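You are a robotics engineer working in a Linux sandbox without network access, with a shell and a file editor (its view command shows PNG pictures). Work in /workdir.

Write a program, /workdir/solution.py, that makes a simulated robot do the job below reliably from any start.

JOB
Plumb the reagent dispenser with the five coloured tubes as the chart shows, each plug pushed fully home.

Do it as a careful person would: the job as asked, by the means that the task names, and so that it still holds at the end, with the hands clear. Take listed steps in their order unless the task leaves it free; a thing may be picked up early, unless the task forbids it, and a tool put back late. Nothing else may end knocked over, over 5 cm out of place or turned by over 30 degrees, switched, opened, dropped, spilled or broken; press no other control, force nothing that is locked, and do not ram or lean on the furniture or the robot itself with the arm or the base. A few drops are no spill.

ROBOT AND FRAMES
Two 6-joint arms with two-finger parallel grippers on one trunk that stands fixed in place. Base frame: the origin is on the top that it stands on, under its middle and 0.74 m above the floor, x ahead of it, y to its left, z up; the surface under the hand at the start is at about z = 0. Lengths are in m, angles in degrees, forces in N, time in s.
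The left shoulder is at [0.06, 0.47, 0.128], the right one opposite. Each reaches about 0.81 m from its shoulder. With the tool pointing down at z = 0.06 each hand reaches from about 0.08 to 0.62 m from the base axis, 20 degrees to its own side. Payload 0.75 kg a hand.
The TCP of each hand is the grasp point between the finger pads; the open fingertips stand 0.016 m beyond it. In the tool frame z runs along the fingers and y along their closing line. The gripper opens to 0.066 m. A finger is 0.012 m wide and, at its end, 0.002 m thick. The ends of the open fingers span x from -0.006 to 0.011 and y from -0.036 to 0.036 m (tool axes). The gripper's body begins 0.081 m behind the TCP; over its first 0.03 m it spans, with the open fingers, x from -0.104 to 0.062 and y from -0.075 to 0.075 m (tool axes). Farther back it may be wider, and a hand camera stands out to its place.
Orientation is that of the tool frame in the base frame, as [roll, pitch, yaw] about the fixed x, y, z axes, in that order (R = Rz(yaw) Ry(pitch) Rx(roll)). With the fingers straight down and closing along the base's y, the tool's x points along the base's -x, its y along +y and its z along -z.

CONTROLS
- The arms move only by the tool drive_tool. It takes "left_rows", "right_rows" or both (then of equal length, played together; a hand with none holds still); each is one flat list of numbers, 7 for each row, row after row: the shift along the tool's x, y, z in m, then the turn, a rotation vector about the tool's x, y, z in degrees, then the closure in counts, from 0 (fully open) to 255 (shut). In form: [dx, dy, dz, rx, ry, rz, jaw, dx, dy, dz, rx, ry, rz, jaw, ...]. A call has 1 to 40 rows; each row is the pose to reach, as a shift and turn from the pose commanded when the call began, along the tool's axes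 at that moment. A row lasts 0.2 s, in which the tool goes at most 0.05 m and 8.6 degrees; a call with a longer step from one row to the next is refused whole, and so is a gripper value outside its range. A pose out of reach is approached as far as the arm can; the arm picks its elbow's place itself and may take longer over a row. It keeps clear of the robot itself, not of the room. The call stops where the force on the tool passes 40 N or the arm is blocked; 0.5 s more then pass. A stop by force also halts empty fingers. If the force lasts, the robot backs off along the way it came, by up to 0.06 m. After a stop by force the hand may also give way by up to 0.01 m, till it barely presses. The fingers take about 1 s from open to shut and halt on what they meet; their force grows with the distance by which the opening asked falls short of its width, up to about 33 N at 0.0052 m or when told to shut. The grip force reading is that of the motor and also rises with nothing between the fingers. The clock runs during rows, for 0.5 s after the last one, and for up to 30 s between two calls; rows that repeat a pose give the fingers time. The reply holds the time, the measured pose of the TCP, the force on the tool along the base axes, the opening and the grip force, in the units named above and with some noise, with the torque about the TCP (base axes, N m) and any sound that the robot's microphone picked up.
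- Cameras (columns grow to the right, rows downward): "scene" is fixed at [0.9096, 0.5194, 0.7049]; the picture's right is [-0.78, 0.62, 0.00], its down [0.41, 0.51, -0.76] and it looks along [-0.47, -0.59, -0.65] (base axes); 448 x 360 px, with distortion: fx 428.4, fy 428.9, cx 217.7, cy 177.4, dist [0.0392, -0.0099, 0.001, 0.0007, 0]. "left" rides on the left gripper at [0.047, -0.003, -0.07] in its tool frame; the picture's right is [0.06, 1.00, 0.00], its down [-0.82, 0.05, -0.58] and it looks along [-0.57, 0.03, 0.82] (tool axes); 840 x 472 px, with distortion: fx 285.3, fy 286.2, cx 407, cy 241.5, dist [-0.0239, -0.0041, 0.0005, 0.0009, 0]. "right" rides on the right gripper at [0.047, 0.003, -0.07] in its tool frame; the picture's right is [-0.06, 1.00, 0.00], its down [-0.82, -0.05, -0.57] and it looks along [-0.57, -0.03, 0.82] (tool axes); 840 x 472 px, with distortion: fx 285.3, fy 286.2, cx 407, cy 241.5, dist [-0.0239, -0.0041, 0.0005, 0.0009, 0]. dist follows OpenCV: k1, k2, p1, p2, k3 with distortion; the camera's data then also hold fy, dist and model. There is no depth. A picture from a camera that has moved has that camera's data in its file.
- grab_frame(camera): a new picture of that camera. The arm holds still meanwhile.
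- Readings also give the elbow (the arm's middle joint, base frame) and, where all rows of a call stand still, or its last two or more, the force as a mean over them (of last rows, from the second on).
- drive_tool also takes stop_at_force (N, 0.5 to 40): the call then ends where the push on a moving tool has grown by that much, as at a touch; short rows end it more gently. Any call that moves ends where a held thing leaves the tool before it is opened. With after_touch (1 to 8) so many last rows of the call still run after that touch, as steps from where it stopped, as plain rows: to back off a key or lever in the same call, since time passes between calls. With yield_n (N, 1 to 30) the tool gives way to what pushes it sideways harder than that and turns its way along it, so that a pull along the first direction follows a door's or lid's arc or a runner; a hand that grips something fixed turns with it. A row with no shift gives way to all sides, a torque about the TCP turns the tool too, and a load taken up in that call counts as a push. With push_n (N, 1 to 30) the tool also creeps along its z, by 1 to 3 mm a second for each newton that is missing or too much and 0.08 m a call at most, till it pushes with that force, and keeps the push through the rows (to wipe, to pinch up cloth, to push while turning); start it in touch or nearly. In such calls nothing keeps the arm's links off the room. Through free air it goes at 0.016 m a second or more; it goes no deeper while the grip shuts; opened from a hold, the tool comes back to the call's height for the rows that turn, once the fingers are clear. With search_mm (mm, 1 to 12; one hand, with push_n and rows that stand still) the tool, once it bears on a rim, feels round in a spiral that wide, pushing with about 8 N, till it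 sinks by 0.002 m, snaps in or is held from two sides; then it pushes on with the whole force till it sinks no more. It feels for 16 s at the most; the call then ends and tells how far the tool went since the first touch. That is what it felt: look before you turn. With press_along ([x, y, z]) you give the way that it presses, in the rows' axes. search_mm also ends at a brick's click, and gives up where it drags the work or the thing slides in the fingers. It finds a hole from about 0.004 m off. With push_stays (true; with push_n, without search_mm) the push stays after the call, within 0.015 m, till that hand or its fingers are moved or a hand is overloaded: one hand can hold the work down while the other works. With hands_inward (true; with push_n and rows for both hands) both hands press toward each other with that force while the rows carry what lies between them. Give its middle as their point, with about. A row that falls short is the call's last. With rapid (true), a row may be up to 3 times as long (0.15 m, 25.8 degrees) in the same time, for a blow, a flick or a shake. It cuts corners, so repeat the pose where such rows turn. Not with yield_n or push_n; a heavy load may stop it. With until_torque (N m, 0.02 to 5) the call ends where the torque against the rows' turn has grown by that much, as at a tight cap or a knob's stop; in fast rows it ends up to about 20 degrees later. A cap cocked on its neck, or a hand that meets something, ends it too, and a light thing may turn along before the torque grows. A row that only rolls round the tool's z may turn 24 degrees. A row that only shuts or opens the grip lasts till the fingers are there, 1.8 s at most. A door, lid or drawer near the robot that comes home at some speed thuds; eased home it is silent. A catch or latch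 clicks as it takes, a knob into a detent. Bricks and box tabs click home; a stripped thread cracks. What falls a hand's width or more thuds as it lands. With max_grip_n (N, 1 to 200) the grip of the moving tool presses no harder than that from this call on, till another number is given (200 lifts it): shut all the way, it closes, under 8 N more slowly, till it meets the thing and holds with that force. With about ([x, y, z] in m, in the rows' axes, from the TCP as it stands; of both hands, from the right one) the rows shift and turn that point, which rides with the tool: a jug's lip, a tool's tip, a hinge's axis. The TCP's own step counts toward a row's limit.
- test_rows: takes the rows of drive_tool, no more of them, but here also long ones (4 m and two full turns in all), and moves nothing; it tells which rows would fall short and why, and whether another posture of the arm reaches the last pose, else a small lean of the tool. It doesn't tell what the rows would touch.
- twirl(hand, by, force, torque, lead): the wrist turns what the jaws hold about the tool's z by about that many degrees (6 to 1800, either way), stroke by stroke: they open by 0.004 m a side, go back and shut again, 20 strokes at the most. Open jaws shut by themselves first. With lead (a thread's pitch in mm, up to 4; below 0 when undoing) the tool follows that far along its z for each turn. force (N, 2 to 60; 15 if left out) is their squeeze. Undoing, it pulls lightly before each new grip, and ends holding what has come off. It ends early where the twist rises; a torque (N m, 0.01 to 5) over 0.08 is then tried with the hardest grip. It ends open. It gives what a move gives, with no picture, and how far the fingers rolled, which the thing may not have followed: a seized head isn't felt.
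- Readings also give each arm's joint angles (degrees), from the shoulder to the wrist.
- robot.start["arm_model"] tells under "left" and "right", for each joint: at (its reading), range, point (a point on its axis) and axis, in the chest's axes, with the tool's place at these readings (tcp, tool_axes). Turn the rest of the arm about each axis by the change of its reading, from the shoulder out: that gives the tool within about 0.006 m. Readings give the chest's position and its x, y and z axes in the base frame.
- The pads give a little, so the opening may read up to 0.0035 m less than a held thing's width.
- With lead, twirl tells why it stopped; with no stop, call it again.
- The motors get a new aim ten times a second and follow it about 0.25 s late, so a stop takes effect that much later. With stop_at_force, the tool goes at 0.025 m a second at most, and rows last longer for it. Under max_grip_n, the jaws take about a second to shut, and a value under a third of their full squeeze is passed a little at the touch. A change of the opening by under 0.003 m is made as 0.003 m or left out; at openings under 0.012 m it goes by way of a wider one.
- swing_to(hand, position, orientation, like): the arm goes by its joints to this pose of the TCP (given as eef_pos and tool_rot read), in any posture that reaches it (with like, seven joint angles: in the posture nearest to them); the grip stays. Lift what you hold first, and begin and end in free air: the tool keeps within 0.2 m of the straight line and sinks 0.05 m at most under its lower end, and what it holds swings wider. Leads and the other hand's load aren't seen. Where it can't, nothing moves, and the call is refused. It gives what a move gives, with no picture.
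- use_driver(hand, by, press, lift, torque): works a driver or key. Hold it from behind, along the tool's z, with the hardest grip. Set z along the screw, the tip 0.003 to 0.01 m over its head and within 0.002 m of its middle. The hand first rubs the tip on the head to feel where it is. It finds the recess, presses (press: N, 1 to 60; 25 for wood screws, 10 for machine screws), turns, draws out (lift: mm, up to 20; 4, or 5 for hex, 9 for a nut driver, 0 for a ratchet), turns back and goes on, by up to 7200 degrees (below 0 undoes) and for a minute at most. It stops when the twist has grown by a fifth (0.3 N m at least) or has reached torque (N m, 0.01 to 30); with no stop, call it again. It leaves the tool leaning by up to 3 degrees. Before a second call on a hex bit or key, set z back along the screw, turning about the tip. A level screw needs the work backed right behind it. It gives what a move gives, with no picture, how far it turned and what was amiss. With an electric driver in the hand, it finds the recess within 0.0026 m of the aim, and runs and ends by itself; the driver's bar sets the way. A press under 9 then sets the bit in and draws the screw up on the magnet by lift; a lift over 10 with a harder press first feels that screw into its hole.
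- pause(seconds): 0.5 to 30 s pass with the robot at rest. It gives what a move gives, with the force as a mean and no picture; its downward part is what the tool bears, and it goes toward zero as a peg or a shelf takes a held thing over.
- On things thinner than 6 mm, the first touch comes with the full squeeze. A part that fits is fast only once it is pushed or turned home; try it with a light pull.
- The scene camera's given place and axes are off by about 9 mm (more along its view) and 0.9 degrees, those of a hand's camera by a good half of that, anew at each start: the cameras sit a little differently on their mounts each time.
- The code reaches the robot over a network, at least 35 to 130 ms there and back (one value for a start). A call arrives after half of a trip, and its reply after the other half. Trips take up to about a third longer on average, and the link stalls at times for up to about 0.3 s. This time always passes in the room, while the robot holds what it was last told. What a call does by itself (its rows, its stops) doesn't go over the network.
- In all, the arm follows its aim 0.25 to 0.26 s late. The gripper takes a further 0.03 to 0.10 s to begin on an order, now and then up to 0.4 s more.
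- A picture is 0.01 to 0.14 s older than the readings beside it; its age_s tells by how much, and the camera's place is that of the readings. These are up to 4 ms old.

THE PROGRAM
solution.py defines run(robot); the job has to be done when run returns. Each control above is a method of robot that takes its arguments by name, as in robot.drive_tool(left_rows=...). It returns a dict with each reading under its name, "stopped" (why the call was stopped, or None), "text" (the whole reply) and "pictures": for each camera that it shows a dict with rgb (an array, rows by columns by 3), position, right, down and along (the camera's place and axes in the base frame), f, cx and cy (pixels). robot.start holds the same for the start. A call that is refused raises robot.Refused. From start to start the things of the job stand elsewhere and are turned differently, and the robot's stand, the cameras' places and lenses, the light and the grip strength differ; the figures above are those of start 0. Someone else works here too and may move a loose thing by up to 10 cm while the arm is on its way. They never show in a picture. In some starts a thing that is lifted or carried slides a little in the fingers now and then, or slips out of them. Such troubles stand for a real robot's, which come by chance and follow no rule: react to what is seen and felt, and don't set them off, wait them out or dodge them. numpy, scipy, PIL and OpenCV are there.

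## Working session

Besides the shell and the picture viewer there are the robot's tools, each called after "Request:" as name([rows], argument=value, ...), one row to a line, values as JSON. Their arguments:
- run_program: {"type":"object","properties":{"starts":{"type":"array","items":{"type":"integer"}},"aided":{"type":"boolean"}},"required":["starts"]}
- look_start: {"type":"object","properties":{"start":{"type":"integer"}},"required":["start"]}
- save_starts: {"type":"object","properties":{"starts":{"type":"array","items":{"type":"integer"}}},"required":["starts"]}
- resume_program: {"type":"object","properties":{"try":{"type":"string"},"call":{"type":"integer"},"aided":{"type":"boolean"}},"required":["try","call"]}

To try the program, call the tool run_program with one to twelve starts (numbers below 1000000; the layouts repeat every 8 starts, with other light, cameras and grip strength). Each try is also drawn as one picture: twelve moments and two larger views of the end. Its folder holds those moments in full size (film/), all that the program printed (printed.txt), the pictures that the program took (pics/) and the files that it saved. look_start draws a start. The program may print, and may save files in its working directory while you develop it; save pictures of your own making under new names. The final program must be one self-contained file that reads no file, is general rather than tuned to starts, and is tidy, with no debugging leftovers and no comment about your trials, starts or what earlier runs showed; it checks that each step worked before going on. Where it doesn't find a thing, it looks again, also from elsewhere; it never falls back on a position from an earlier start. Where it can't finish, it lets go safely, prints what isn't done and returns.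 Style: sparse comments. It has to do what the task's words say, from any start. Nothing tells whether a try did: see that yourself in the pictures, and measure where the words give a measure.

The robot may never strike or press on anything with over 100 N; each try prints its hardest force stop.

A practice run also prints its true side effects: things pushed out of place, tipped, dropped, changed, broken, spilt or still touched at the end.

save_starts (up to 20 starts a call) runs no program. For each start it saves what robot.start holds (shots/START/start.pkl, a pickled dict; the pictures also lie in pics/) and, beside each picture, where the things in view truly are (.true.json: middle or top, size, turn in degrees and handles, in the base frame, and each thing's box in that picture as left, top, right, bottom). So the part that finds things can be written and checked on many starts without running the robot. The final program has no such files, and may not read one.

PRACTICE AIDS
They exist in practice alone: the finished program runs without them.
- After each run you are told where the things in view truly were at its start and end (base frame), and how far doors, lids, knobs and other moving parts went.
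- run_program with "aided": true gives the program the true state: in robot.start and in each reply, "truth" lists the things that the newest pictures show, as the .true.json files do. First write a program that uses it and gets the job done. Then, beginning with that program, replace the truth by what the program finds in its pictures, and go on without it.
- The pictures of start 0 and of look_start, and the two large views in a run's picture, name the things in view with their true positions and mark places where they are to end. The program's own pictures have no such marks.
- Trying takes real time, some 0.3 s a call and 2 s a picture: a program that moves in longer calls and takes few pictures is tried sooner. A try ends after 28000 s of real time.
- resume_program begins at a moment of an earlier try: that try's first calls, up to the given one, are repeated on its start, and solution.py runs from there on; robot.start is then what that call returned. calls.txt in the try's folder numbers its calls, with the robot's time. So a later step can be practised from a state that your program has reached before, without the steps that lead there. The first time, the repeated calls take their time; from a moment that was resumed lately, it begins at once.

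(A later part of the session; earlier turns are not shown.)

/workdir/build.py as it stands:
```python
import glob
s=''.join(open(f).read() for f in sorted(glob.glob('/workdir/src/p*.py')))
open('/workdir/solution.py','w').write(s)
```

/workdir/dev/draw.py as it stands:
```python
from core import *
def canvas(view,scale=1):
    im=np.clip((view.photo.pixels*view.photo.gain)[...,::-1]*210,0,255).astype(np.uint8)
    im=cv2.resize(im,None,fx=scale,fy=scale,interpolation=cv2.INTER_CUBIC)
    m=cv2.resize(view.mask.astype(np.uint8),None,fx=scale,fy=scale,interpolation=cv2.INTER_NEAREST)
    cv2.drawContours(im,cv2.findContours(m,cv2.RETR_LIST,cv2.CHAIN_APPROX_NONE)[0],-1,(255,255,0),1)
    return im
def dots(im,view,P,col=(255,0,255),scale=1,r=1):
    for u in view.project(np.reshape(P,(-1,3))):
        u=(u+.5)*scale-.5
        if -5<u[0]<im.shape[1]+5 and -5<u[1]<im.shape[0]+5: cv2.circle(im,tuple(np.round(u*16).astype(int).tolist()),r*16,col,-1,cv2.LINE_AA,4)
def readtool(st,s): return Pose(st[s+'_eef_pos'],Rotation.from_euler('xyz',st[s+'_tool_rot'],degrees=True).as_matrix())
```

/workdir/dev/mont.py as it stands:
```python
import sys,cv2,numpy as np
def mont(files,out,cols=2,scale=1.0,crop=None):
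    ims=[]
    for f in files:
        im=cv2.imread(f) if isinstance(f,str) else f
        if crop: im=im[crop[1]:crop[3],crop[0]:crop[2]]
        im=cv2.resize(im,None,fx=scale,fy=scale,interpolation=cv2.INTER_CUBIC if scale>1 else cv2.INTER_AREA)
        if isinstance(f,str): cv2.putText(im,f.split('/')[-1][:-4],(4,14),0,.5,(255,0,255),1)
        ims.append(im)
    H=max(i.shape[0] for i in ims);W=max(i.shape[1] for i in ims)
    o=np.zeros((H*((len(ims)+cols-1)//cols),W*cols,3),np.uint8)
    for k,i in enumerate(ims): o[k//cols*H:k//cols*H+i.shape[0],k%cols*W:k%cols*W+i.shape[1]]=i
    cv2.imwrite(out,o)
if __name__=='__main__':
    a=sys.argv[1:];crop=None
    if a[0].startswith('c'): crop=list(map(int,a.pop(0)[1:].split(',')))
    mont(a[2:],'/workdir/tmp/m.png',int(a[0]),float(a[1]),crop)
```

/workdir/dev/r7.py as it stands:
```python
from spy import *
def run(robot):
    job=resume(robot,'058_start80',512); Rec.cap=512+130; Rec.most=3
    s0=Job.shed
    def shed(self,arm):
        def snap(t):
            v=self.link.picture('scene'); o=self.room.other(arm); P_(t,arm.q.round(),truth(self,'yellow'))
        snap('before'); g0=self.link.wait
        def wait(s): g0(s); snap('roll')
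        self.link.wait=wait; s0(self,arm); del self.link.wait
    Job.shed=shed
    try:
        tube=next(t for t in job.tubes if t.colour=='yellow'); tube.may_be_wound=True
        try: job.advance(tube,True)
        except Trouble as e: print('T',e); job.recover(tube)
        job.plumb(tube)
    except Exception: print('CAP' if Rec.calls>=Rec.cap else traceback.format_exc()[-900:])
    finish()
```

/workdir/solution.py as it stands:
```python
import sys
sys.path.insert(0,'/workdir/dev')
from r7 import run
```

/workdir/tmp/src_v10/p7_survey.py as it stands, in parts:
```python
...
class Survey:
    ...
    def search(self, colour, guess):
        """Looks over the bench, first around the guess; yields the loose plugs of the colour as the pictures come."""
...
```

```bash
cd /workdir; cut -c1-330 runs/061_start80/log.txt | head -50; sed -n 405,470p <(cat src/p1_geom.py src/p2_model.py src/p3_vision.py | tail -n +45) >/dev/null; cat src/p4_plugs.py
```

```text
## call 512 t=756 cpu=0 yellow seated [] held ['l', 'r'] unsure [] STUCK

## call 514 t=758 cpu=0 yellow seated [] held ['r'] unsure [] 
before [ 53.  20.  57. -98.  38. -31.] [([0.152, -0.066, 0.517], 82.0, 122), ([0.057, -0.049, 0.195], 58.0, 22)]
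roll [  53.   20.   57.  -98.   38. -165.] [([0.149, -0.056, 0.517], 7.0, 112), ([0.104, -0.127, 0.114], -22.0, 17)]
roll [ 53.  20.  57. -97.  38.  19.] [([0.153, -0.064, 0.512], 24.0, 84), ([0.101, -0.014, 0.145], 68.0, 20)]
roll [ 53.  20.  57. -98.  38. -31.] [([0.153, -0.065, 0.514], 82.0, 123), ([0.113, -0.027, 0.116], 55.0, 21)]
 hanging want [ 0.11 -0.03  0.13] at [ 0.117 -0.034  0.115] held r [ 0.151 -0.063  0.512] [ 0.65 -0.53  0.54] tilt 23 cost 2.6 lean 53 clear 11
 follow 8 [ 0.7  2.   0.  -1.1  2.6 -6.7] tilt 20
 follow 9 [-0.8  1.2  0.9  0.1  0.1 -0.4] tilt 20
 follow 10 [ 0.2 -0.1 -0.  -0.2 -0.1 -0.4] tilt 20
 held l 11 gap 0.0141 pad [-4.  0. -1.] lean 53.5 chg 0.3 0.7 54/0.63 T 38/56
 held r 12 gap 0.0148 pad [-3.  -0.1 -0.6] lean 50.8 chg 0.1 1.0 51/0.54 T 55/70

## call 547 t=807 cpu=7 yellow seated [] held ['l', 'r'] unsure [] 
 held l 13 gap 0.0141 pad [-5.5  0.1 -0.8] lean 54.3 chg 1.5 0.9 55/0.44 T 51/55
 port valve 3 hd 105 fix [-0.8 -2.1  0.3 -0.3  0.1 -0.3] 40 0.69 tip [ 0.1 -3.2  5.2] tilt 1.2
 [1N 9.2 ] [4N 9.1 ] [7N 8.9 ] [1N 9.1 ] [4N 9.1 ] [7N 9.0 ] [1N 8.7 ] [4N 8.6 ] [7N 8.5 ] held l 14 gap 0.0129 pad [-7.2  0.1 -0.4] lean 57.8 chg 2.0 3.5 60/0.49 T 51/59
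 port valve 3 hd 105 fix [-1.1 -2.1  0.6 -0.3  0.  -0.4] 41 0.68 tip [-0.3 -1.2  7.4] tilt 2.8
 [1N 8.7 ] [4N 5.5 ] held l 15 gap 0.0129 pad [-6.8  0.2 -0.6] lean 59.7 chg 0.4 2.0 62/0.47 T 54/60
 [8N 3.2 ] [11N 2.6 ] [14N 2.0 ] [17N -2.6 ] [20N -4.2 ] [23N -5.7 ] [0N -5.6 ] home valve 3 16 3.5 true [2.0] d12 e11

 TROUBLE 615 the plug in valve 3 is not home [([-0.001, -0.224, 0.156], -65.0, 1), ([0.0, -0.001, 0.073], 15.0, 4)] ['advance', 'insert', 'push_home']

## call 615 t=884 cpu=13 yellow seated ['valve 3'] held ['r'] unsure ['valve 3'] 
 home valve 3 17 3.7 true [2.0] d13 e20
 [8N -0.2 snap] [11N -0.3 ] [0N -0.2 ] home valve 3 18 0.3 true [-1.0] d13 e18

## call 632 t=905 cpu=16 yellow seated ['valve 3'] held ['r'] unsure [] 
 held r 19 gap 0.0148 pad [-2.9 -0.1 -0.6] lean 51.0 chg 0.1 0.2 51/0.57 T 50/52
 port bottle B hd 170 fix [ 0.6  0.9  0.2 -0.   0.1 -0.2] 38 0.55 tip [0.4 0.6 5. ] tilt 0.4
 [1N 9.4 ] [4N 7.4 ] held r 20 gap 0.0148 pad [-2.9 -0.1 -0.6] lean 50.8 chg 0.1 0.3 51/0.56 T 50/52
 [8N 4.6 ]


# ---------------------------------------------------------------- plugs in pictures

def hexagon(z):
    return BODY_RADIUS * level(30 + 60 * np.arange(6)) + z * UP


def plug_edges(eye, colour, near=False):
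    """The outline of a plug for an eye at this place in the plug's frame; from near, its facets and its nose too."""
    ring = hexagon(0)
    following = np.roll(ring, -1, 0)
    facing = unit(ring + following) @ eye > BODY_RADIUS * np.cos(np.pi / 6)
    outline, creases = [], []
    for k in range(6):
        line = (ring[k] + np.linspace(-0.85, 0.85, 12)[:, None] * BODY_HALF * UP, np.tile(UP, (12, 1)))
        if facing[k] or facing[k - 1]:
            (outline if facing[k] != facing[k - 1] else creases).append(line)
        for end in (-1, 1):
            line = (ring[k] + np.linspace(0.12, 0.88, 8)[:, None] * (following[k] - ring[k]) + end * BODY_HALF * UP,
                    np.tile(unit(following[k] - ring[k]), (8, 1)))
            if facing[k] != (end * eye[2] > BODY_HALF):
                outline.append(line)
            elif facing[k] and end * eye[2] > BODY_HALF + 0.06 * norm(eye):
                creases.append(line)
    hull = Post((0, 0), BODY_RADIUS + 0.0005, (-BODY_HALF - 0.001, BODY_HALF + 0.001))
    tail = Post((0, 0), SLEEVE.radius + 0.0008, (SLEEVE.z[0] - 0.004, SLEEVE.z[1]))
    tube = Post((0, 0), TUBE_RADIUS + 0.001, (SLEEVE.z[0] - 0.01, SLEEVE.z[0] - 0.0005))
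    layer = f"{colour} tint" if near else colour

    def against(edges, *parts):
        return edges.only(~hidden_by(parts, eye, eye + 3 * (edges.points - eye)))

    body = against(Edges(*map(np.vstack, zip(*outline or [(np.zeros((0, 3)),) * 2])), np.zeros(3), layer, 1), tail)
    groups = [body.only(~NOSE.hides(eye, body.points)), against(Edges(*post_outline(SLEEVE, eye, 20), layer, 1, 0.5), hull, tube)]
    if near:
        groups.append(against(Edges(*post_outline(NOSE, eye, 20), WHITE, 0, 0.5), hull))
        groups += [Edges(*line, np.zeros(3), SHADE, 0, 0.7) for line in creases]
    return groups


def plug_frame(centre, axis, top=UP):
    """A plug with this axis and with a flat toward `top`; arrays allowed."""
    axis = unit(axis)
    y = unit(np.cross(axis, top) + [0, 1e-9, 0])
    return Pose(centre, np.stack([np.cross(y, axis), y, axis], -1))


class Plug:
    """`clutter` tells how much of other tubes lies where fingers would close on the plug."""

    def __init__(self, colour, frame, clutter=0.0):
        self.colour, self.frame, self.clutter = colour, frame, clutter

    @property
    def axis(self):
        return self.frame.R[:, 2]

    @property
    def lean(self):
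        """For a held plug, the angle from the fingers to its nose, toward the camera."""
        return np.degrees(np.arctan2(self.axis[0], self.axis[2]))

    def tipped(self, lean):
        return Plug(self.colour, Pose(self.frame.p, ry(lean - self.lean) @ self.frame.R))

    @property
    def lying(self):
        return self.frame.p[2] < 0.0105 and abs(self.axis[2]) < 0.15


PATCH = np.stack(np.meshgrid(*[np.arange(-24, 25) * 0.001] * 2), -1)


def plug_templates(axes):
    """Weights on PATCH that favour a plug's colour inside its silhouette; the axes are given in the patch's frame."""
    along = unit(axes[:, :2] + 1e-6)[:, None, None]
    flat, deep = norm(axes[:, :2])[:, None, None], axes[:, 2, None, None]
    u, v = np.sum(PATCH * along, -1), np.abs(PATCH[..., 0] * along[..., 1] - PATCH[..., 1] * along[..., 0])

    def part(z, radius, grown=0.0):
        bulge = np.abs(deep) * np.sqrt(np.maximum(radius ** 2 - v * v, 0)) + grown
        return (v < radius + grown) & (u > z[0] * flat - bulge) & (u < z[1] * flat + bulge)

    body, near = (part((-BODY_HALF, BODY_HALF), 0.0075, grown) for grown in (0, 0.004))
    sleeve, nose = part(SLEEVE.z, SLEEVE.radius) & ~body, part(NOSE.z, NOSE.radius) & (~body | (deep < 0))
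    weights = np.select([nose, body, sleeve, near & ~part((-0.03, 0), 0.0045)], [-2.0, 1.0, 2.0, -1.0], 0)
    return (weights / np.abs(weights).sum((1, 2), keepdims=True)).reshape(len(axes), -1).astype(np.float32)


def plug_scores(view, colour, centres, axes, screens=DISPENSER[1:6]):
    """How well a plug matches at each of these nearby centres with each axis, from -1 to 1."""
    ray = unit(centres[0] - view.pose.p)
    right = unit(np.cross(view.pose.R[:, 1], ray))
    basis = np.array([right, np.cross(ray, right), ray])
    points = centres[:, None] + PATCH.reshape(-1, 2) @ basis[:2]
    uv = view.project(points)
    shown = view.shows(uv) & ~hidden_by(screens, view.pose.p, points[0] - 0.02 * ray)
    return (shown * (2 * sample(view.layer(colour), uv).clip(0, 1) - 1)).astype(np.float32) @ plug_templates(axes @ basis.T).T


def blobs(view, colour):
    """Rays through the thick patches of the colour, each with the distance at which it would be a plug."""
    thick = cv2.distanceTransform(((view.layer(colour) > 0.5) & ~view.mask).astype(np.uint8), cv2.DIST_L2, 5)
    thick = cv2.GaussianBlur(thick, (0, 0), 1.5)
    rows, columns = np.nonzero((thick >= cv2.dilate(thick, np.ones((7, 7)))) & (thick > 2.5))
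    uv, radii, keep = np.c_[columns, rows].astype(float), thick[rows, columns], []
    for k in np.argsort(-radii)[:200]:
        if all(norm(uv[k] - uv[j]) > 1.3 * radii[j] for j in keep):
            keep.append(k)
    if not keep:
        return []
    rays = view.rays(uv[keep])
    return list(zip(rays, BODY_FLAT * view.focal[0] / radii[keep] / (rays @ view.pose.R[:, 2]) ** 1.5))


def plug_places(views, colour, possible, decoys):
    """Where plugs may be: where a blob's ray meets the table, or the ray of a blob in another view."""
    def fits(distance, expected):
        return 0.55 < distance / expected < 1.6

    rays = [(view.pose.p, ray, far) for view in views for ray, far in blobs(view, colour)
            if far < 0.9 and all(norm(np.cross(ray, spot - view.pose.p)) > radius for spot, radius in decoys)]
    places = [eye + ray * (BODY_FLAT - eye[2]) / ray[2] for eye, ray, far in rays if ray[2] < -0.15 and fits((BODY_FLAT - eye[2]) / ray[2], far)]
    for (a, u, u_far), (b, v, v_far) in itertools.combinations(rays, 2):
        if norm(a - b) > 0.02 and u @ v < 0.99:
            s, t = np.linalg.lstsq(np.c_[u, -v], b - a, rcond=None)[0]
            middle = (a + s * u + b + t * v) / 2
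            if fits(s, u_far) and fits(t, v_far) and norm(a + s * u - middle) < 0.004 and middle[2] > 0.012:
                places.append(middle)
    return spaced(filter(possible, places), 0.005)


def match_plug(views, colour, place):
    """The best plug near the place, with its score in each view."""
    lying = place[2] < 0.012
    g = grid(yaw=np.arange(0, 360, 10 if lying else 15), dip=(0,) if lying else (-25, 0, 20, 40, 58, 72, 84))
    axes = (rz(g["yaw"]) @ ry(g["dip"]))[..., 0]
    g = grid(x=(0, -2, 2, -4, 4), y=(0, -2, 2, -4, 4), z=(0,) if lying else (0, -3, 3))
    centres = place + 0.001 * np.c_[g["x"], g["y"], g["z"]]
    scores = np.array([plug_scores(view, colour, centres, axes) for view in views])
    i, j = np.unravel_index(np.argmax(scores.sum(0)), scores.shape[1:])
    return plug_frame(centres[i], axes[j]), scores[:, i, j]


def refine_plug(views, colour, frame, metres, degrees, reaches=(5, 4, 3, 2, 2), near=False):
    """Fits a plug's outline; the leeway is given along and about the plug's own axes."""
    axes = np.kron(np.eye(2), frame.R)
    return fit_frame(views, lambda eye: plug_edges(eye, colour, near), frame, frame.p, axes @ spread(metres, degrees) @ axes.T, reaches)


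def refine_any_roll(views, colour, frame, metres, degrees):
    """The better of two close fits: with the hexagon as it is, and turned by half a facet."""
    rough = refine_plug(views, colour, frame, metres, degrees, (8, 6, 4)).frame
    return max((refine_plug(views, colour, rough @ Pose(R=rz(roll)), metres, degrees, (4, 4, 3, 2, 2), True) for roll in (0, 30)),
               key=lambda fit: fit.match)


def fit_held(view, plug):
    """A close fit of the plug in the fingers, for a view that stands in the tool's frame."""
    along = plug.frame.p + 0.001 * np.array([0, -2, 2, -4, 4, -6, 6, -9, 9])[:, None] * plug.axis
    start = Pose(along[np.argmax(plug_scores(view, plug.colour, along, plug.axis[None], ()))], plug.frame.R)
    rough = refine_plug([view], plug.colour, start, 0.003, 2, (8, 6, 4)).frame
    fits = [refine_plug([view], plug.colour, Pose(rough.p, ry(tip) @ rough.R @ rz(roll)), 0.003, 10, (4, 3, 2, 2, 1.5), True)
            for tip in (0, -12, 12) for roll in (0, 30)]
    return max(fits, key=lambda fit: fit.match - 0.004 * angle(fit.frame.R[:, 2], plug.axis))


def clutter(view, colour, frame):
    g = grid(y=np.arange(-18, 19, 1.5), z=np.arange(-12, 13, 2))
    points = frame.out(0.001 * np.c_[np.full(len(g["y"]), -4), g["y"], g["z"]])
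    own = Post((0, 0), BODY_RADIUS + 0.002, (-0.02, 0.02), frame).hides(view.pose.p, points)
    uv = view.project(points)
    return sum(np.mean((sample(view.layer(name), uv) > 0.5) & ~(own & (name == colour))) for name in COLOURS)


def find_plugs(views, colour, possible, screens, decoys):
    """The plugs of the colour at places that pass the test `possible` and aren't behind the screens, the clearest first.

    `decoys` are the middles and radii of other things of that colour.
    """
    found = []
    for place in plug_places(views, colour, possible, decoys):
        seeing = [view for view in views if view.shows(view.project(place), 6) and not hidden_by(screens, view.pose.p, place[None])[0]]
        if seeing:
            frame, scores = match_plug(seeing, colour, place)
            if scores.max() > 0.5 and np.sum(scores > 0.35) >= (1 if place[2] < 0.012 else 2):
                found.append((scores.sum(), Plug(colour, frame), [view for view, score in zip(seeing, scores) if score > 0.35]))
    plugs = []
    for _, plug, seeing in sorted(found, key=lambda item: -item[0] - 0.1 * item[1].lying):
        eye = seeing[0].pose.p
        if all(norm(np.cross(unit(p.frame.p - eye), plug.frame.p - eye)) > 0.011 for p in plugs):
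            leeway = ((0.001, 0.002, 0.002), (8, 3, 3)) if plug.lying else (0.003, (12, 12, 20))
            frame = refine_plug(seeing, colour, plug.frame, *leeway).frame
            plugs.append(Plug(colour, frame, min(clutter(view, colour, frame) for view in seeing)))
    return plugs


def follow_plug(plug, view):
    """The plug as one more picture shows it, or None if it has gone."""
    g = grid(x=np.arange(-12, 13, 2), y=np.arange(-12, 13, 2))
    shifts = 0.001 * np.c_[g["x"], g["y"]] @ (np.eye(3)[:2] if plug.lying else view.pose.R.T[:2])
    centres = plug.frame.p + shifts[np.argsort(norm(shifts))]
    axes = (rz(np.array([0, -10, 10, -20, 20]) * plug.lying) @ plug.frame.R)[..., 2]
    scores = plug_scores(view, plug.colour, centres, axes)
    i, j = np.unravel_index(np.argmax(scores), scores.shape)
    if scores[i, j] < 0.35:
        return None
    if plug.lying:
        start = plug_frame(centres[i] * [1, 1, 0] + BODY_FLAT * UP, axes[j] * [1, 1, 0])
        return Plug(plug.colour, refine_plug([view], plug.colour, start, (0.0005, 0.003, 0.003), (8, 1, 3), (8, 6, 4, 3, 2)).frame)
    return Plug(plug.colour, refine_any_roll([view], plug.colour, Pose(centres[i], plug.frame.R), 0.005, (4, 4, 20)).frame)


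def hanging_tube(views, plug, top, length=0.15, step=0.007):
    """The course of the tube by which the plug hangs from `top`: traced near the plug, and straight from there."""
    gaps = [view.gaps(plug.colour) for view in views]
    kicks = 0.22 * np.array(list(itertools.product((-1, 0, 1), repeat=3)))
    lines, costs = plug.frame.out([(SLEEVE.z[0] + step) * UP, SLEEVE.z[0] * UP])[None], np.zeros(1)
    for _ in range(int(length / step)):
        ahead = unit(lines[:, -1:] - lines[:, -2:-1])
        ways = unit(ahead + kicks)
        tips = lines[:, -1:] + step * ways
        costs = costs[:, None] + 4 * norm(ways - ahead) ** 2 - ways[..., 2]
        for view, gap in zip(views, gaps):
            uv = view.project(tips)
            costs += np.where(view.shows(uv), sample(gap, uv).clip(0, 6), 1.0)
        order = np.argsort(costs, axis=None)
        _, first = np.unique(np.round(tips.reshape(-1, 3)[order] / 0.001), axis=0, return_index=True)
        line, kick = np.unravel_index(order[np.sort(first)[:500]], costs.shape)
        lines, costs = np.concatenate([lines[line], tips[line, kick, None]], 1), costs[line, kick]
    return Cord(np.vstack([lines[0], dense(np.array([lines[0, -1], top]), step)]))


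def seat_frame(port, degrees):
    """The frame of a plug that is home in the port, with its x toward this heading."""
    x = level(degrees)
    return plug_frame(mouth(port) + BODY_HALF * UP + 0 * x, 0 * x - UP, x)


def standing_height(view, port, colour):
    """How far the plug in the port is from being home, or None if the picture shows none there."""
    seat = seat_frame(port, heading(view.pose.p - mouth(port)))
    centres = seat.p + 0.001 * np.arange(10)[:, None] * UP
    scores = plug_scores(view, colour, centres, -UP[None])
    fit = refine_any_roll([view], colour, Pose(centres[np.argmax(scores)], seat.R), (0.0003, 0.0003, 0.003), (3, 3, 20))
    # A plug may lean a little in its bore, which shows least in the height of its top.
    top = fit_frame([view], lambda eye: [part.only(part.points[:, 2] < -0.98 * BODY_HALF) for part in plug_edges(eye, colour, True)],
                    plug_frame(fit.frame.p, -UP, fit.frame.R[:, 0]), fit.frame.p, spread((0.0003, 0.0003, 0.003), 0.01), (2, 2, 1.5))
    return top.frame.p[2] - seat.p[2] if scores.max() > 0.3 and fit.share > 0.3 else None


def crossings(view, screens):
    """For each two colours, how many pixels show the first between two stretches of the second, down on the table."""
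    g = grid(heading=np.arange(0, 180, 12), metres=(0.006, 0.009, 0.013))
    steps, counts = level(g["heading"]) * g["metres"][:, None], collections.Counter()
    for upper in COLOURS:
        uv = np.argwhere((view.layer(upper) > 0.6) & ~view.mask)[:, ::-1]
        if len(uv):
            places = view.on_level(uv, 0.006)
            places = places[(BENCH.distance(places) < 0) & (norm(places - view.pose.p) < 0.45)]
            places = places[~hidden_by(screens, view.pose.p, places)]
            ahead, behind = (view.project(places[:, None] + sign * steps) for sign in (-1, 1))
            for lower in COLOURS:
                between = (sample(view.layer(lower), ahead) > 0.6) & (sample(view.layer(lower), behind) > 0.6)
                counts[upper, lower] += (upper != lower) * int(between.any(1).sum())
    return counts
```

```bash
cd /workdir; python build.py; python - <<'E'
import ast,re,collections
s=open('/workdir/solution.py').read(); t=ast.parse(s)
used=collections.Counter()
for n in ast.walk(t):
    if isinstance(n,ast.Name) and isinstance(n.ctx,ast.Load): used[n.id]+=1
    if isinstance(n,ast.Attribute) and isinstance(n.ctx,ast.Load): used[n.attr]+=1
for n in ast.walk(t):
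    if isinstance(n,(ast.FunctionDef,ast.ClassDef)) and not used[n.name] and not n.name.startswith('__'): print('unused def',n.name,n.lineno)
    if isinstance(n,ast.Attribute) and isinstance(n.ctx,ast.Store) and not used[n.attr]: print('unused attr',n.attr,n.lineno)
    if isinstance(n,ast.FunctionDef):
        loads={m.id for m in ast.walk(n) if isinstance(m,ast.Name) and isinstance(m.ctx,ast.Load)}
        for m in ast.walk(n):
            if isinstance(m,ast.Name) and isinstance(m.ctx,ast.Store) and m.id not in loads and m.id!='_': print('unused local',n.name,m.id,m.lineno)
        for a in n.args.args:
            if a.arg not in loads and a.arg not in('self','_'): print('unused arg',n.name,a.arg)
for n in t.body:
    if isinstance(n,ast.Assign):
        for m in ast.walk(n):
            if isinstance(m,ast.Name) and isinstance(m.ctx,ast.Store) and not used[m.id]: print('unused const',m.id)
    if isinstance(n,(ast.Import,ast.ImportFrom)):
        for a in n.names:
            if not used[a.asname or a.name]: print('unused import',a.name)
print(len(s.splitlines()),max(map(len,s.splitlines())),sum(len(l)>150 for l in s.splitlines()))
print([l.strip() for l in s.splitlines() if re.search(r'^\s*#',l)])
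print(re.findall(r'open\(|print\(.*',s))
E
cp solution.py tmp/solution_v11.py; rm -rf tmp/src_v11; cp -r src tmp/src_v11
```

```text
unused def run 2608
unused const _
2616 177 7
['# ---------------------------------------------------------------- geometry', '# ---------------------------------------------------------------- arm geometry', '# ---------------------------------------------------------------- the things, in their own frames', '# Dispenser frame: on the table under the row of ports, x to its front, y from the bottles to the nozzle.', "# Chart frame: on the table under the middle of the board's front edge; the print is placed across and up the board.", '# Plug frame: in the middle of the hexagonal body, z toward the nose, y through two corners of the hexagon.', '# ---------------------------------------------------------------- pictures', '# ---------------------------------------------------------------- plugs in pictures', '# A plug may lean a little in its bore, which shows least in the height of its top.', '# ---------------------------------------------------------------- the arms', '# ---------------------------------------------------------------- keeping clear', '# Ways to leave or reach a pose: back along the fingers, up, and out toward the open table.', '# ---------------------------------------------------------------- getting to know the bench', "# No plug can be lower than home: such a reading has mistaken the collar's rim for its foot.", '# ---------------------------------------------------------------- choosing poses', '# A hanging plug is taken deeper into the fingers, as it is hard to tell how far off it is.', '# ---------------------------------------------------------------- the job', '# ---- taking hold and letting go', '# The camera sees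 the plug side on, so one picture can misjudge its lean.', '# ---- getting the second plug into the other hand', '# ---- plugging in', '# The plug has some play between the pads, so the last of its tilt is only halved.', '# ---- the course of the work']
['print(f"{tube.colour} tube: {trouble}")', 'print(f"Stopped: {trouble}")', 'print(f"Not plumbed: {\', \'.join(missing)}" if missing else "All five tubes are plumbed.")']
```

Request:
run_program(starts=[88,89,90,91,92,93,94], aided=false)

```text
start 88: the program ran to its end; ended at 1322 s after 823 calls; force stops 0; side effects: none; picture: runs/062_start88/film.png
truly, at the start (base frame, m): red tube middle [0.557, -0.224, 0.005]; red plug middle [0.486, -0.119, 0.008], turned -143.0 degrees; red plug middle [0.468, -0.146, 0.007], turned 145.0 degrees; yellow tube middle [0.462, 0.119, 0.003]; yellow plug middle [0.506, 0.009, 0.007], turned -62.0 degrees; yellow plug middle [0.471, 0.001, 0.007], turned -86.0 degrees; blue tube middle [0.563, 0.24, 0.003]; blue plug middle [0.581, 0.153, 0.007], turned -86.0 degrees; blue plug middle [0.545, 0.153, 0.007], turned -86.0 degrees; green tube middle [0.56, 0.034, 0.003]; green plug middle [0.587, -0.046, 0.007], turned -82.0 degrees; green plug middle [0.551, -0.049, 0.007], turned -72.0 degrees; orange tube middle [0.555, -0.241, 0.006]; orange plug middle [0.6, -0.163, 0.008], turned 154.0 degrees; orange plug middle [0.567, -0.154, 0.008], turned 157.0 degrees; tubing chart middle [0.193, 0.145, 0.133], turned 80.0 degrees
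truly, at the end (base frame, m): red tube middle [0.428, -0.162, 0.149]; red plug middle [0.375, -0.293, 0.129], turned -59.0 degrees; red plug middle [0.375, -0.036, 0.07], turned -111.0 degrees; yellow tube middle [0.34, -0.106, 0.174]; yellow plug middle [0.375, -0.225, 0.129], turned 57.0 degrees; yellow plug middle [0.375, 0.0, 0.07], turned 100.0 degrees; blue tube middle [0.385, -0.093, 0.169]; blue plug middle [0.375, -0.072, 0.07], turned -90.0 degrees; blue plug middle [0.375, -0.156, 0.129], turned -45.0 degrees; green tube middle [0.348, 0.09, 0.099]; green plug middle [0.375, 0.036, 0.07], turned 111.0 degrees; green plug middle [0.375, 0.102, 0.082], turned 42.0 degrees; orange tube middle [0.402, 0.189, 0.122]; orange plug middle [0.375, 0.222, 0.116], turned -74.0 degrees; orange plug middle [0.375, 0.142, 0.082], turned -8.0 degrees; buffer bottle middle [0.375, -0.293, 0.064], turned 90.0 degrees
yellow tube: the fingers did not close on the plug
yellow tube: the fingers did not close on the plug
All five tubes are plumbed.

start 89: the program ran to its end; ended at 1223 s after 772 calls; force stops 0; side effects: none; picture: runs/062_start89/film.png
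truly, at the start (base frame, m): red tube middle [0.206, -0.223, 0.004]; red plug middle [0.25, -0.11, 0.007], turned -17.0 degrees; red plug middle [0.219, -0.098, 0.007], turned -13.0 degrees; yellow tube middle [0.262, 0.153, 0.003]; yellow plug middle [0.252, 0.033, 0.007], turned -48.0 degrees; yellow plug middle [0.219, 0.048, 0.007], turned -128.0 degrees; blue tube middle [0.327, 0.29, 0.003]; blue plug middle [0.333, 0.202, 0.007], turned -93.0 degrees; blue plug middle [0.298, 0.207, 0.007], turned -144.0 degrees; green tube middle [0.268, 0.033, 0.003]; green plug middle [0.243, -0.032, 0.007], turned -37.0 degrees; green plug middle [0.207, -0.025, 0.007], turned -123.0 degrees; orange tube middle [0.279, -0.289, 0.003]; orange plug middle [0.322, -0.211, 0.007], turned -96.0 degrees; orange plug middle [0.296, -0.204, 0.007], turned -120.0 degrees; rinse bottle middle [0.125, -0.107, 0.064], turned 90.0 degrees
truly, at the end (base frame, m): red tube middle [0.163, -0.105, 0.16]; red plug middle [0.125, 0.014, 0.07], turned -123.0 degrees; yellow tube middle [0.153, -0.075, 0.116]; yellow plug middle [0.125, 0.05, 0.07], turned -180.0 degrees; blue tube middle [0.126, -0.043, 0.175]; blue plug middle [0.125, -0.022, 0.07], turned -124.0 degrees; blue plug middle [0.125, -0.107, 0.129], turned -63.0 degrees; green tube middle [0.097, 0.11, 0.136]; green plug middle [0.125, 0.152, 0.082], turned 5.0 degrees; green plug middle [0.125, 0.086, 0.07], turned -55.0 degrees; orange tube middle [0.13, 0.217, 0.178]; orange plug middle [0.125, 0.192, 0.082], turned -71.0 degrees; orange plug middle [0.125, 0.272, 0.116], turned -128.0 degrees; buffer bottle middle [0.126, -0.243, 0.064], turned 91.0 degrees; dye bottle middle [0.125, -0.175, 0.064], turned 90.0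 degrees
blue tube: the fingers did not close on the plug
green tube: a pose is out of reach
All five tubes are plumbed.

start 90: the program ran to its end; ended at 2306 s after 1409 calls; force stops 0; side effects: none; picture: runs/062_start90/film.png
truly, at the start (base frame, m): red tube middle [0.478, -0.254, 0.003]; red plug middle [0.501, -0.132, 0.007], turned -81.0 degrees; red plug middle [0.465, -0.13, 0.007], turned -81.0 degrees; yellow tube middle [0.48, 0.137, 0.003]; yellow plug middle [0.51, 0.022, 0.007], turned -68.0 degrees; yellow plug middle [0.475, 0.018, 0.007], turned -93.0 degrees; blue tube middle [0.556, 0.274, 0.003]; blue plug middle [0.562, 0.186, 0.007], turned -94.0 degrees; blue plug middle [0.526, 0.191, 0.007], turned -94.0 degrees; green tube middle [0.584, -0.021, 0.003]; green plug middle [0.574, -0.105, 0.007], turned -107.0 degrees; green plug middle [0.54, -0.093, 0.007], turned -98.0 degrees; orange tube middle [0.604, -0.29, 0.003]; orange plug middle [0.593, -0.202, 0.007], turned -63.0 degrees; orange plug middle [0.559, -0.214, 0.007], turned -66.0 degrees; tubing chart middle [0.171, 0.101, 0.133], turned 86.0 degrees
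truly, at the end (base frame, m): red tube middle [0.427, -0.165, 0.147]; red plug middle [0.376, -0.293, 0.129], turned -90.0 degrees; red plug middle [0.375, -0.036, 0.07], turned -130.0 degrees; yellow tube middle [0.422, -0.107, 0.165]; yellow plug middle [0.375, 0.0, 0.07], turned -115.0 degrees; yellow plug middle [0.375, -0.224, 0.129], turned -90.0 degrees; blue tube middle [0.383, -0.096, 0.17]; blue plug middle [0.375, -0.072, 0.07], turned -93.0 degrees; blue plug middle [0.375, -0.157, 0.129], turned -62.0 degrees; green tube middle [0.354, 0.064, 0.086]; green plug middle [0.375, 0.036, 0.07], turned 59.0 degrees; green plug middle [0.375, 0.101, 0.082], turned -172.0 degrees; orange tube middle [0.402, 0.2, 0.122]; orange plug middle [0.375, 0.142, 0.082], turned 176.0 degrees; orange plug middle [0.375, 0.222, 0.116], turned 164.0 degrees; buffer bottle middle [0.376, -0.293, 0.064], turned 89.0 degrees
orange tube: the plug is no longer where it was
orange tube: the plug is no longer where it was
orange tube: the plug is no longer where it was
orange tube: the plug is no longer where it was
orange tube: no room to lay the plug down
orange tube: no room to lay the plug down
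orange tube: no room to lay the plug down
orange tube: no room to lay the plug down
orange tube: no room to lay the plug down
orange tube: no room to lay the plug down
orange tube: no room to lay the plug down
orange tube: no room to lay the plug down
orange tube: the plug is no longer where it was
orange tube: the plug is no longer where it was
orange tube: a pose is out of reach
orange tube: no room to lay the plug down
orange tube: no room to lay the plug down
orange tube: no room to lay the plug down
orange tube: no room to lay the plug down
orange tube: no room to lay the plug down
orange tube: no room to lay the plug down
orange tube: no room to lay the plug down
orange tube: no room to lay the plug down
orange tube: no room to lay the plug down
orange tube: the fingers did not close on the plug
orange tube: a pose is out of reach
All five tubes are plumbed.

start 91: the program ran to its end; ended at 1528 s after 959 calls; force stops 0; side effects: none; picture: runs/062_start91/film.png
truly, at the start (base frame, m): red tube middle [0.484, -0.177, 0.003]; red plug middle [0.508, -0.055, 0.007], turned -81.0 degrees; red plug middle [0.472, -0.053, 0.007], turned -81.0 degrees; yellow tube middle [0.495, 0.207, 0.003]; yellow plug middle [0.494, 0.085, 0.007], turned -153.0 degrees; yellow plug middle [0.461, 0.099, 0.007], turned -173.0 degrees; blue tube middle [0.544, 0.256, 0.003]; blue plug middle [0.559, 0.169, 0.007], turned -88.0 degrees; blue plug middle [0.523, 0.17, 0.007], turned -88.0 degrees; green tube middle [0.566, 0.011, 0.003]; green plug middle [0.582, -0.072, 0.007], turned -90.0 degrees; green plug middle [0.546, -0.07, 0.007], turned -81.0 degrees; orange tube middle [0.564, -0.338, 0.003]; orange plug middle [0.567, -0.25, 0.007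], turned -74.0 degrees; orange plug middle [0.531, -0.256, 0.007], turned -77.0 degrees; dye bottle middle [0.375, -0.225, 0.064], turned 90.0 degrees
truly, at the end (base frame, m): red tube middle [0.434, -0.157, 0.157]; red plug middle [0.375, -0.293, 0.129], turned -91.0 degrees; red plug middle [0.375, -0.036, 0.07], turned -130.0 degrees; yellow tube middle [0.402, -0.114, 0.133]; yellow plug middle [0.376, -0.225, 0.129], turned -90.0 degrees; yellow plug middle [0.375, 0.0, 0.07], turned -40.0 degrees; blue tube middle [0.392, -0.097, 0.137]; blue plug middle [0.375, -0.073, 0.07], turned -76.0 degrees; blue plug middle [0.375, -0.157, 0.129], turned -39.0 degrees; green tube middle [0.389, 0.063, 0.148]; green plug middle [0.375, 0.102, 0.082], turned 61.0 degrees; green plug middle [0.375, 0.036, 0.07], turned -20.0 degrees; orange tube middle [0.383, 0.166, 0.176]; orange plug middle [0.375, 0.142, 0.082], turned -95.0 degrees; orange plug middle [0.375, 0.222, 0.116], turned -152.0 degrees; buffer bottle middle [0.375, -0.293, 0.064], turned 90.0 degrees
yellow tube: the fingers did not close on the plug
green tube: a pose is out of reach
green tube: a pose is out of reach
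green tube: a pose is out of reach
green tube: a pose is out of reach
green tube: the fingers did not close on the plug
All five tubes are plumbed.

start 92: the program ran to its end; ended at 1281 s after 811 calls; force stops 0; side effects: none; picture: runs/062_start92/film.png
truly, at the start (base frame, m): red tube middle [0.474, -0.253, 0.003]; red plug middle [0.497, -0.131, 0.007], turned -85.0 degrees; red plug middle [0.461, -0.13, 0.007], turned -78.0 degrees; yellow tube middle [0.49, 0.08, 0.003]; yellow plug middle [0.503, -0.04, 0.007], turned -94.0 degrees; yellow plug middle [0.468, -0.031, 0.007], turned -122.0 degrees; blue tube middle [0.532, 0.147, 0.003]; blue plug middle [0.56, 0.063, 0.007], turned -80.0 degrees; blue plug middle [0.524, 0.058, 0.007], turned -80.0 degrees; green tube middle [0.57, 0.021, 0.003]; green plug middle [0.6, -0.044, 0.007], turned -91.0 degrees; green plug middle [0.564, -0.044, 0.007], turned -174.0 degrees; orange tube middle [0.525, -0.28, 0.003]; orange plug middle [0.555, -0.196, 0.007], turned -93.0 degrees; orange plug middle [0.519, -0.191, 0.007], turned -94.0 degrees; tubing chart middle [0.205, -0.007, 0.133], turned 87.0 degrees
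truly, at the end (base frame, m): red tube middle [0.42, -0.157, 0.175]; red plug middle [0.375, -0.293, 0.129], turned -95.0 degrees; red plug middle [0.375, -0.036, 0.07], turned -99.0 degrees; yellow tube middle [0.37, -0.112, 0.152]; yellow plug middle [0.375, -0.225, 0.129], turned -80.0 degrees; yellow plug middle [0.375, 0.0, 0.07], turned -129.0 degrees; blue tube middle [0.384, -0.091, 0.151]; blue plug middle [0.375, -0.072, 0.07], turned -69.0 degrees; blue plug middle [0.375, -0.157, 0.129], turned -22.0 degrees; green tube middle [0.375, 0.079, 0.118]; green plug middle [0.375, 0.102, 0.082], turned -1.0 degrees; green plug middle [0.375, 0.036, 0.07], turned -163.0 degrees; orange tube middle [0.379, 0.166, 0.176]; orange plug middle [0.375, 0.142, 0.082], turned -96.0 degrees; orange plug middle [0.375, 0.222, 0.116], turned -130.0 degrees; buffer bottle middle [0.375, -0.293, 0.064], turned 90.0 degrees
green tube: a pose is out of reach
green tube: the plug moves away from the hand
All five tubes are plumbed.

start 93: the program ran to its end; ended at 1462 s after 910 calls; force stops 0; side effects: none; picture: runs/062_start93/film.png
truly, at the start (base frame, m): red tube middle [0.478, -0.282, 0.003]; red plug middle [0.487, -0.159, 0.007], turned -74.0 degrees; red plug middle [0.451, -0.161, 0.007], turned -74.0 degrees; yellow tube middle [0.5, 0.025, 0.003]; yellow plug middle [0.508, -0.09, 0.007], turned -127.0 degrees; yellow plug middle [0.465, -0.093, 0.007], turned -97.0 degrees; blue tube middle [0.583, 0.234, 0.003]; blue plug middle [0.605, 0.148, 0.007], turned -84.0 degrees; blue plug middle [0.569, 0.146, 0.007], turned -83.0 degrees; green tube middle [0.575, 0.033, 0.003]; green plug middle [0.535, -0.049, 0.007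], turned -123.0 degrees; green plug middle [0.49, 0.011, 0.007], turned 52.0 degrees; orange tube middle [0.566, -0.215, 0.003]; orange plug middle [0.58, -0.127, 0.007], turned -82.0 degrees; orange plug middle [0.544, -0.129, 0.007], turned -85.0 degrees; dye bottle middle [0.375, -0.225, 0.064], turned 90.0 degrees
truly, at the end (base frame, m): red tube middle [0.417, -0.159, 0.173]; red plug middle [0.375, -0.293, 0.129], turned -91.0 degrees; red plug middle [0.375, -0.036, 0.07], turned -141.0 degrees; yellow tube middle [0.343, -0.129, 0.125]; yellow plug middle [0.375, -0.224, 0.129], turned -50.0 degrees; yellow plug middle [0.375, 0.0, 0.07], turned -127.0 degrees; blue tube middle [0.397, -0.129, 0.122]; blue plug middle [0.375, -0.157, 0.129], turned -84.0 degrees; blue plug middle [0.375, -0.072, 0.07], turned -94.0 degrees; green tube middle [0.381, 0.091, 0.095]; green plug middle [0.375, 0.102, 0.082], turned -57.0 degrees; green plug middle [0.375, 0.036, 0.07], turned -30.0 degrees; orange tube middle [0.397, 0.193, 0.116]; orange plug middle [0.375, 0.222, 0.116], turned -99.0 degrees; orange plug middle [0.375, 0.142, 0.082], turned -95.0 degrees; buffer bottle middle [0.375, -0.293, 0.064], turned 90.0 degrees
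yellow tube: a pose is out of reach
green tube: a pose is out of reach
green tube: the fingers did not close on the plug
green tube: the arm did not get to its pose: it fell short
All five tubes are plumbed.

start 94: the program ran to its end; ended at 1002 s after 660 calls; force stops 0; side effects: none; picture: runs/062_start94/film.png
truly, at the start (base frame, m): red tube middle [0.257, -0.205, 0.003]; red plug middle [0.249, -0.079, 0.007], turned -96.0 degrees; red plug middle [0.213, -0.093, 0.007], turned -87.0 degrees; yellow tube middle [0.263, 0.14, 0.003]; yellow plug middle [0.242, 0.024, 0.007], turned -66.0 degrees; yellow plug middle [0.209, 0.033, 0.007], turned -129.0 degrees; blue tube middle [0.329, 0.246, 0.004]; blue plug middle [0.32, 0.152, 0.007], turned -105.0 degrees; blue plug middle [0.262, 0.185, 0.011], turned 168.0 degrees; green tube middle [0.303, 0.082, 0.003]; green plug middle [0.32, 0.001, 0.007], turned -132.0 degrees; green plug middle [0.285, -0.001, 0.007], turned -91.0 degrees; orange tube middle [0.268, -0.218, 0.006]; orange plug middle [0.307, -0.14, 0.007], turned 83.0 degrees; orange plug middle [0.272, -0.128, 0.007], turned 77.0 degrees; rinse bottle middle [0.125, -0.107, 0.064], turned 90.0 degrees
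truly, at the end (base frame, m): red tube middle [0.132, -0.098, 0.198]; red plug middle [0.125, -0.243, 0.129], turned -70.0 degrees; red plug middle [0.125, 0.014, 0.07], turned -105.0 degrees; yellow tube middle [0.159, -0.048, 0.162]; yellow plug middle [0.125, 0.05, 0.07], turned -177.0 degrees; yellow plug middle [0.126, -0.175, 0.129], turned 32.0 degrees; blue tube middle [0.142, -0.044, 0.17]; blue plug middle [0.125, -0.023, 0.07], turned -130.0 degrees; blue plug middle [0.126, -0.107, 0.129], turned -65.0 degrees; green tube middle [0.155, 0.124, 0.127]; green plug middle [0.125, 0.086, 0.07], turned -110.0 degrees; green plug middle [0.125, 0.152, 0.082], turned 1.0 degrees; orange tube middle [0.128, 0.219, 0.179]; orange plug middle [0.125, 0.272, 0.116], turned -115.0 degrees; buffer bottle middle [0.125, -0.243, 0.064], turned 90.0 degrees; dye bottle middle [0.126, -0.175, 0.064], turned 90.0 degrees
All five tubes are plumbed.
```

View /workdir/runs/062_start90/film.png

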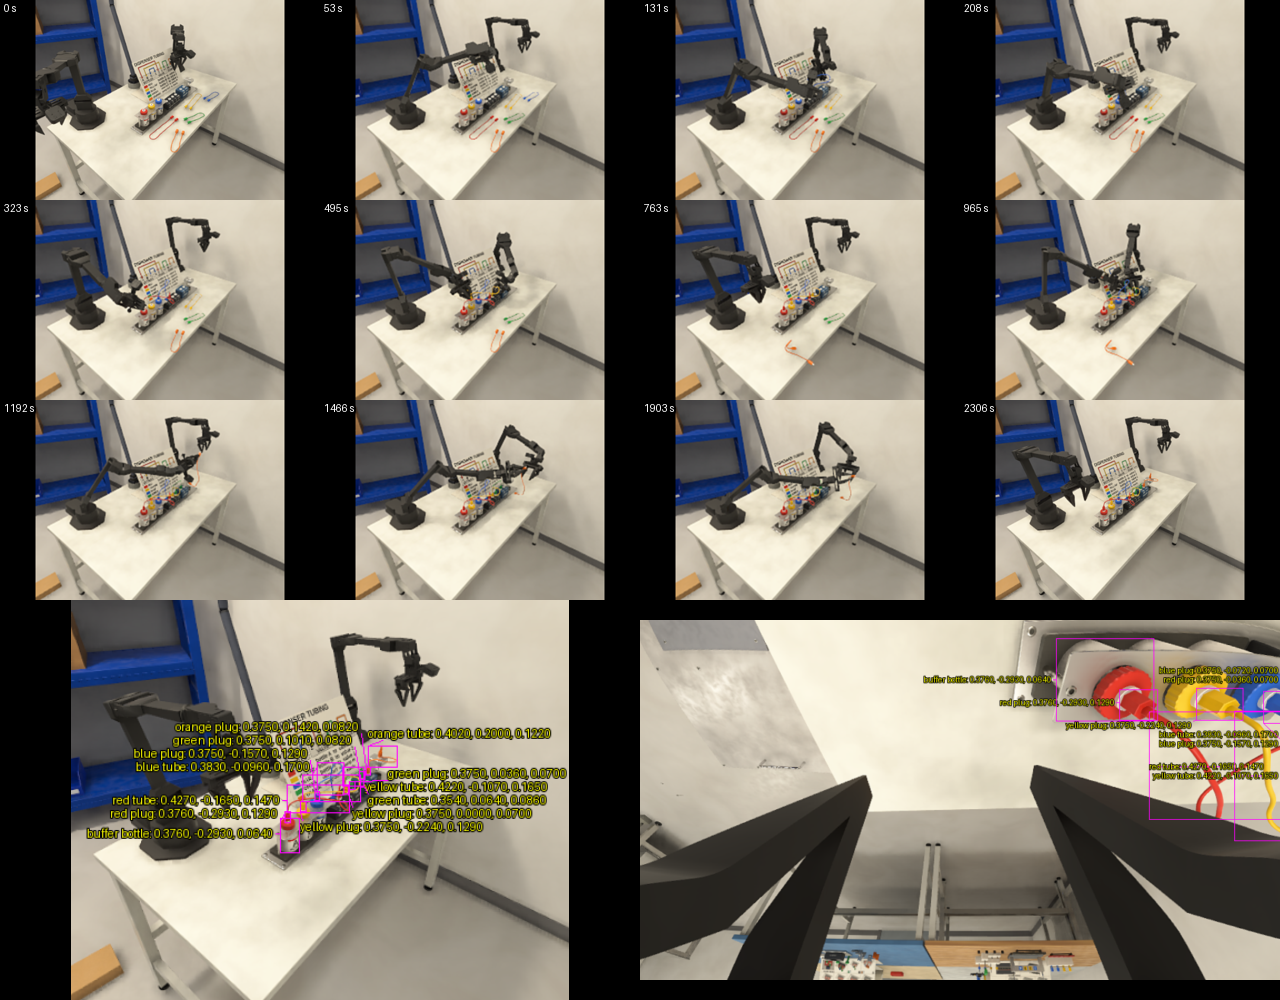

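```bash
cd /workdir; ls runs/062_start90 runs/062_start90/film; ls runs/062_start90/pics | wc -l; ls runs/062_start90/pics | head -5; cat dev/rec.py; cat dev/bycall.py
```

```text
runs/062_start90:
calls.txt
film
film.png
pics
printed.txt
solution.py

runs/062_start90/film:
00_0s.png
01_53s.png
02_131s.png
03_208s.png
04_323s.png
05_495s.png
06_763s.png
07_965s.png
08_1192s.png
09_1466s.png
10_1903s.png
11_2306s.png
736
000_left.json
000_left.png
000_right.json
000_right.png
000_scene.json
"""dev harness: logs looks, saves state at checkpoints"""
from draw import *
import mont,os,traceback,core
D6=np.array([1e3,1e3,1e3,57.3,57.3,57.3])
class Rec:
    cap=1200; troubles=0; most=9; calls=0; looks=[]; t0=time.process_time()
def patch(robot,shot=None,calls=0):
    Rec.calls=calls; Rec.looks=[]; Rec.pics=0
    if shot is not None:
        if robot.start.get('pictures'): open('skip','w')
        z=pickle.load(open(shot,'rb')); pickle.dump(z,open('start.pkl','wb')); robot.start['pictures']=z['pictures']; robot.start['arm_model']=z['arm_model']
    if hasattr(Link,'_call'): return
    Link._call=Link.call; Arm._look=Arm.look
    def call(self,name,**k):
        if Rec.calls>=Rec.cap: raise RuntimeError('cap')
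        Rec.calls+=1; Rec.pics+=name=='grab_frame'; return self._call(name,**k)
    def look(self):
        v=self._look(); v.n=Rec.pics; v.side=self.side
        Rec.looks.append(dict(n=Rec.pics,call=Rec.calls,side=self.side,pose=v.pose,mount=self.mount,gap=self.gap,q=self.q,truth=self.link.readings.get('truth'))); pickle.dump(Rec.looks,open('looks.pkl','wb')); return v
    Link.call=call; Arm.look=look
class P(pickle.Pickler):
    def persistent_id(self,o):
        if isinstance(o,Link): return ('link',)
        if isinstance(o,View): return ('view',getattr(o,'dir',os.getcwd()),getattr(o,'n',None),getattr(o,'side',None),o.pose.p.tolist(),o.pose.R.tolist(),np.packbits(o.mask).tobytes()) if hasattr(o,'n') else ('none',)
def save(obj,name=None): P(open(name or f'state{Rec.calls}.pkl','wb')).dump(obj)
def picture(d,n,side):
    fs=sorted((x for x in glob.glob(d+'/pics/*.png') if '/000_' not in x),key=lambda x:int(os.path.basename(x).split('_')[0]))
    if os.path.exists(d+'/skip'): fs=fs[1:]
    f=fs[n-1][:-4]; assert f.endswith(side),(f,side); j=json.load(open(f+'.json')); j=j.get('camera',j); j['rgb']=cv2.imread(f+'.png')[...,::-1]; return j
def load(f,link=None):
    class U(pickle.Unpickler):
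        def persistent_load(self,i):
            if i[0]=='link': return link
            if i[0]=='none': return None
            v=View(picture(*i[1:4])); v.dir,v.n,v.side=i[1:4]; v.pose=Pose(i[4],i[5]); v.mask=np.unpackbits(np.frombuffer(i[6],np.uint8)).reshape(v.mask.shape)>0; return v
    return U(open(f,'rb')).load()
def oldview(d,n):
    e=[e for e in pickle.load(open(d+'/looks.pkl','rb')) if e['n']==n][0]; v=View(picture(d,n,e['side'])); v.pose=e['pose']; mask_fingers(v,e['mount'],e['gap'],2); v.e=e; v.n=n; return v
def crop(v,P,frames=(),half=90,scale=3):
    im=canvas(v,scale)
    for f in frames: dots(im,v,f.out(np.r_[hexagon(BODY_HALF),hexagon(-BODY_HALF),[[0,0,NOSE.z[1]],[0,0,SLEEVE.z[0]]]]),scale=scale)
    u=(v.project(P)*scale).astype(int).clip(0,[im.shape[1],im.shape[0]]); h=half*scale
    return cv2.copyMakeBorder(im,h,h,h,h,0)[u[1]:u[1]+2*h,u[0]:u[0]+2*h].copy()
"""python bycall.py COLS SCALE run call,call,...  -> tmp/m.png ; calls must be grab_frame calls"""
import sys,glob,os,mont,cv2
d=glob.glob(f'/workdir/runs/{sys.argv[3]}*')[0]
fs=sorted((x for x in glob.glob(d+'/pics/*.png') if '/000_' not in x),key=lambda x:int(os.path.basename(x).split('_')[0]))
if os.path.exists(d+'/skip'): fs=fs[1:]
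G=[int(l.split()[0]) for l in open(d+'/calls.txt') if 'grab_frame' in l]
a=sys.argv[4]
want=[c for c in G if int(a.split('-')[0])<=c<=int(a.split('-')[1])] if '-' in a else [int(x) for x in a.split(',')]
ims=[]
for c in want:
    f=fs[G.index(c)]; im=cv2.imread(f); im=im if 'scene' in f else im[::-1,::-1].copy(); cv2.putText(im,f'c{c} '+os.path.basename(f)[:-4],(4,24),0,.8,(0,255,255),2); ims.append(im)
mont.mont(ims,'/workdir/tmp/m.png',int(sys.argv[1]),float(sys.argv[2]))
```

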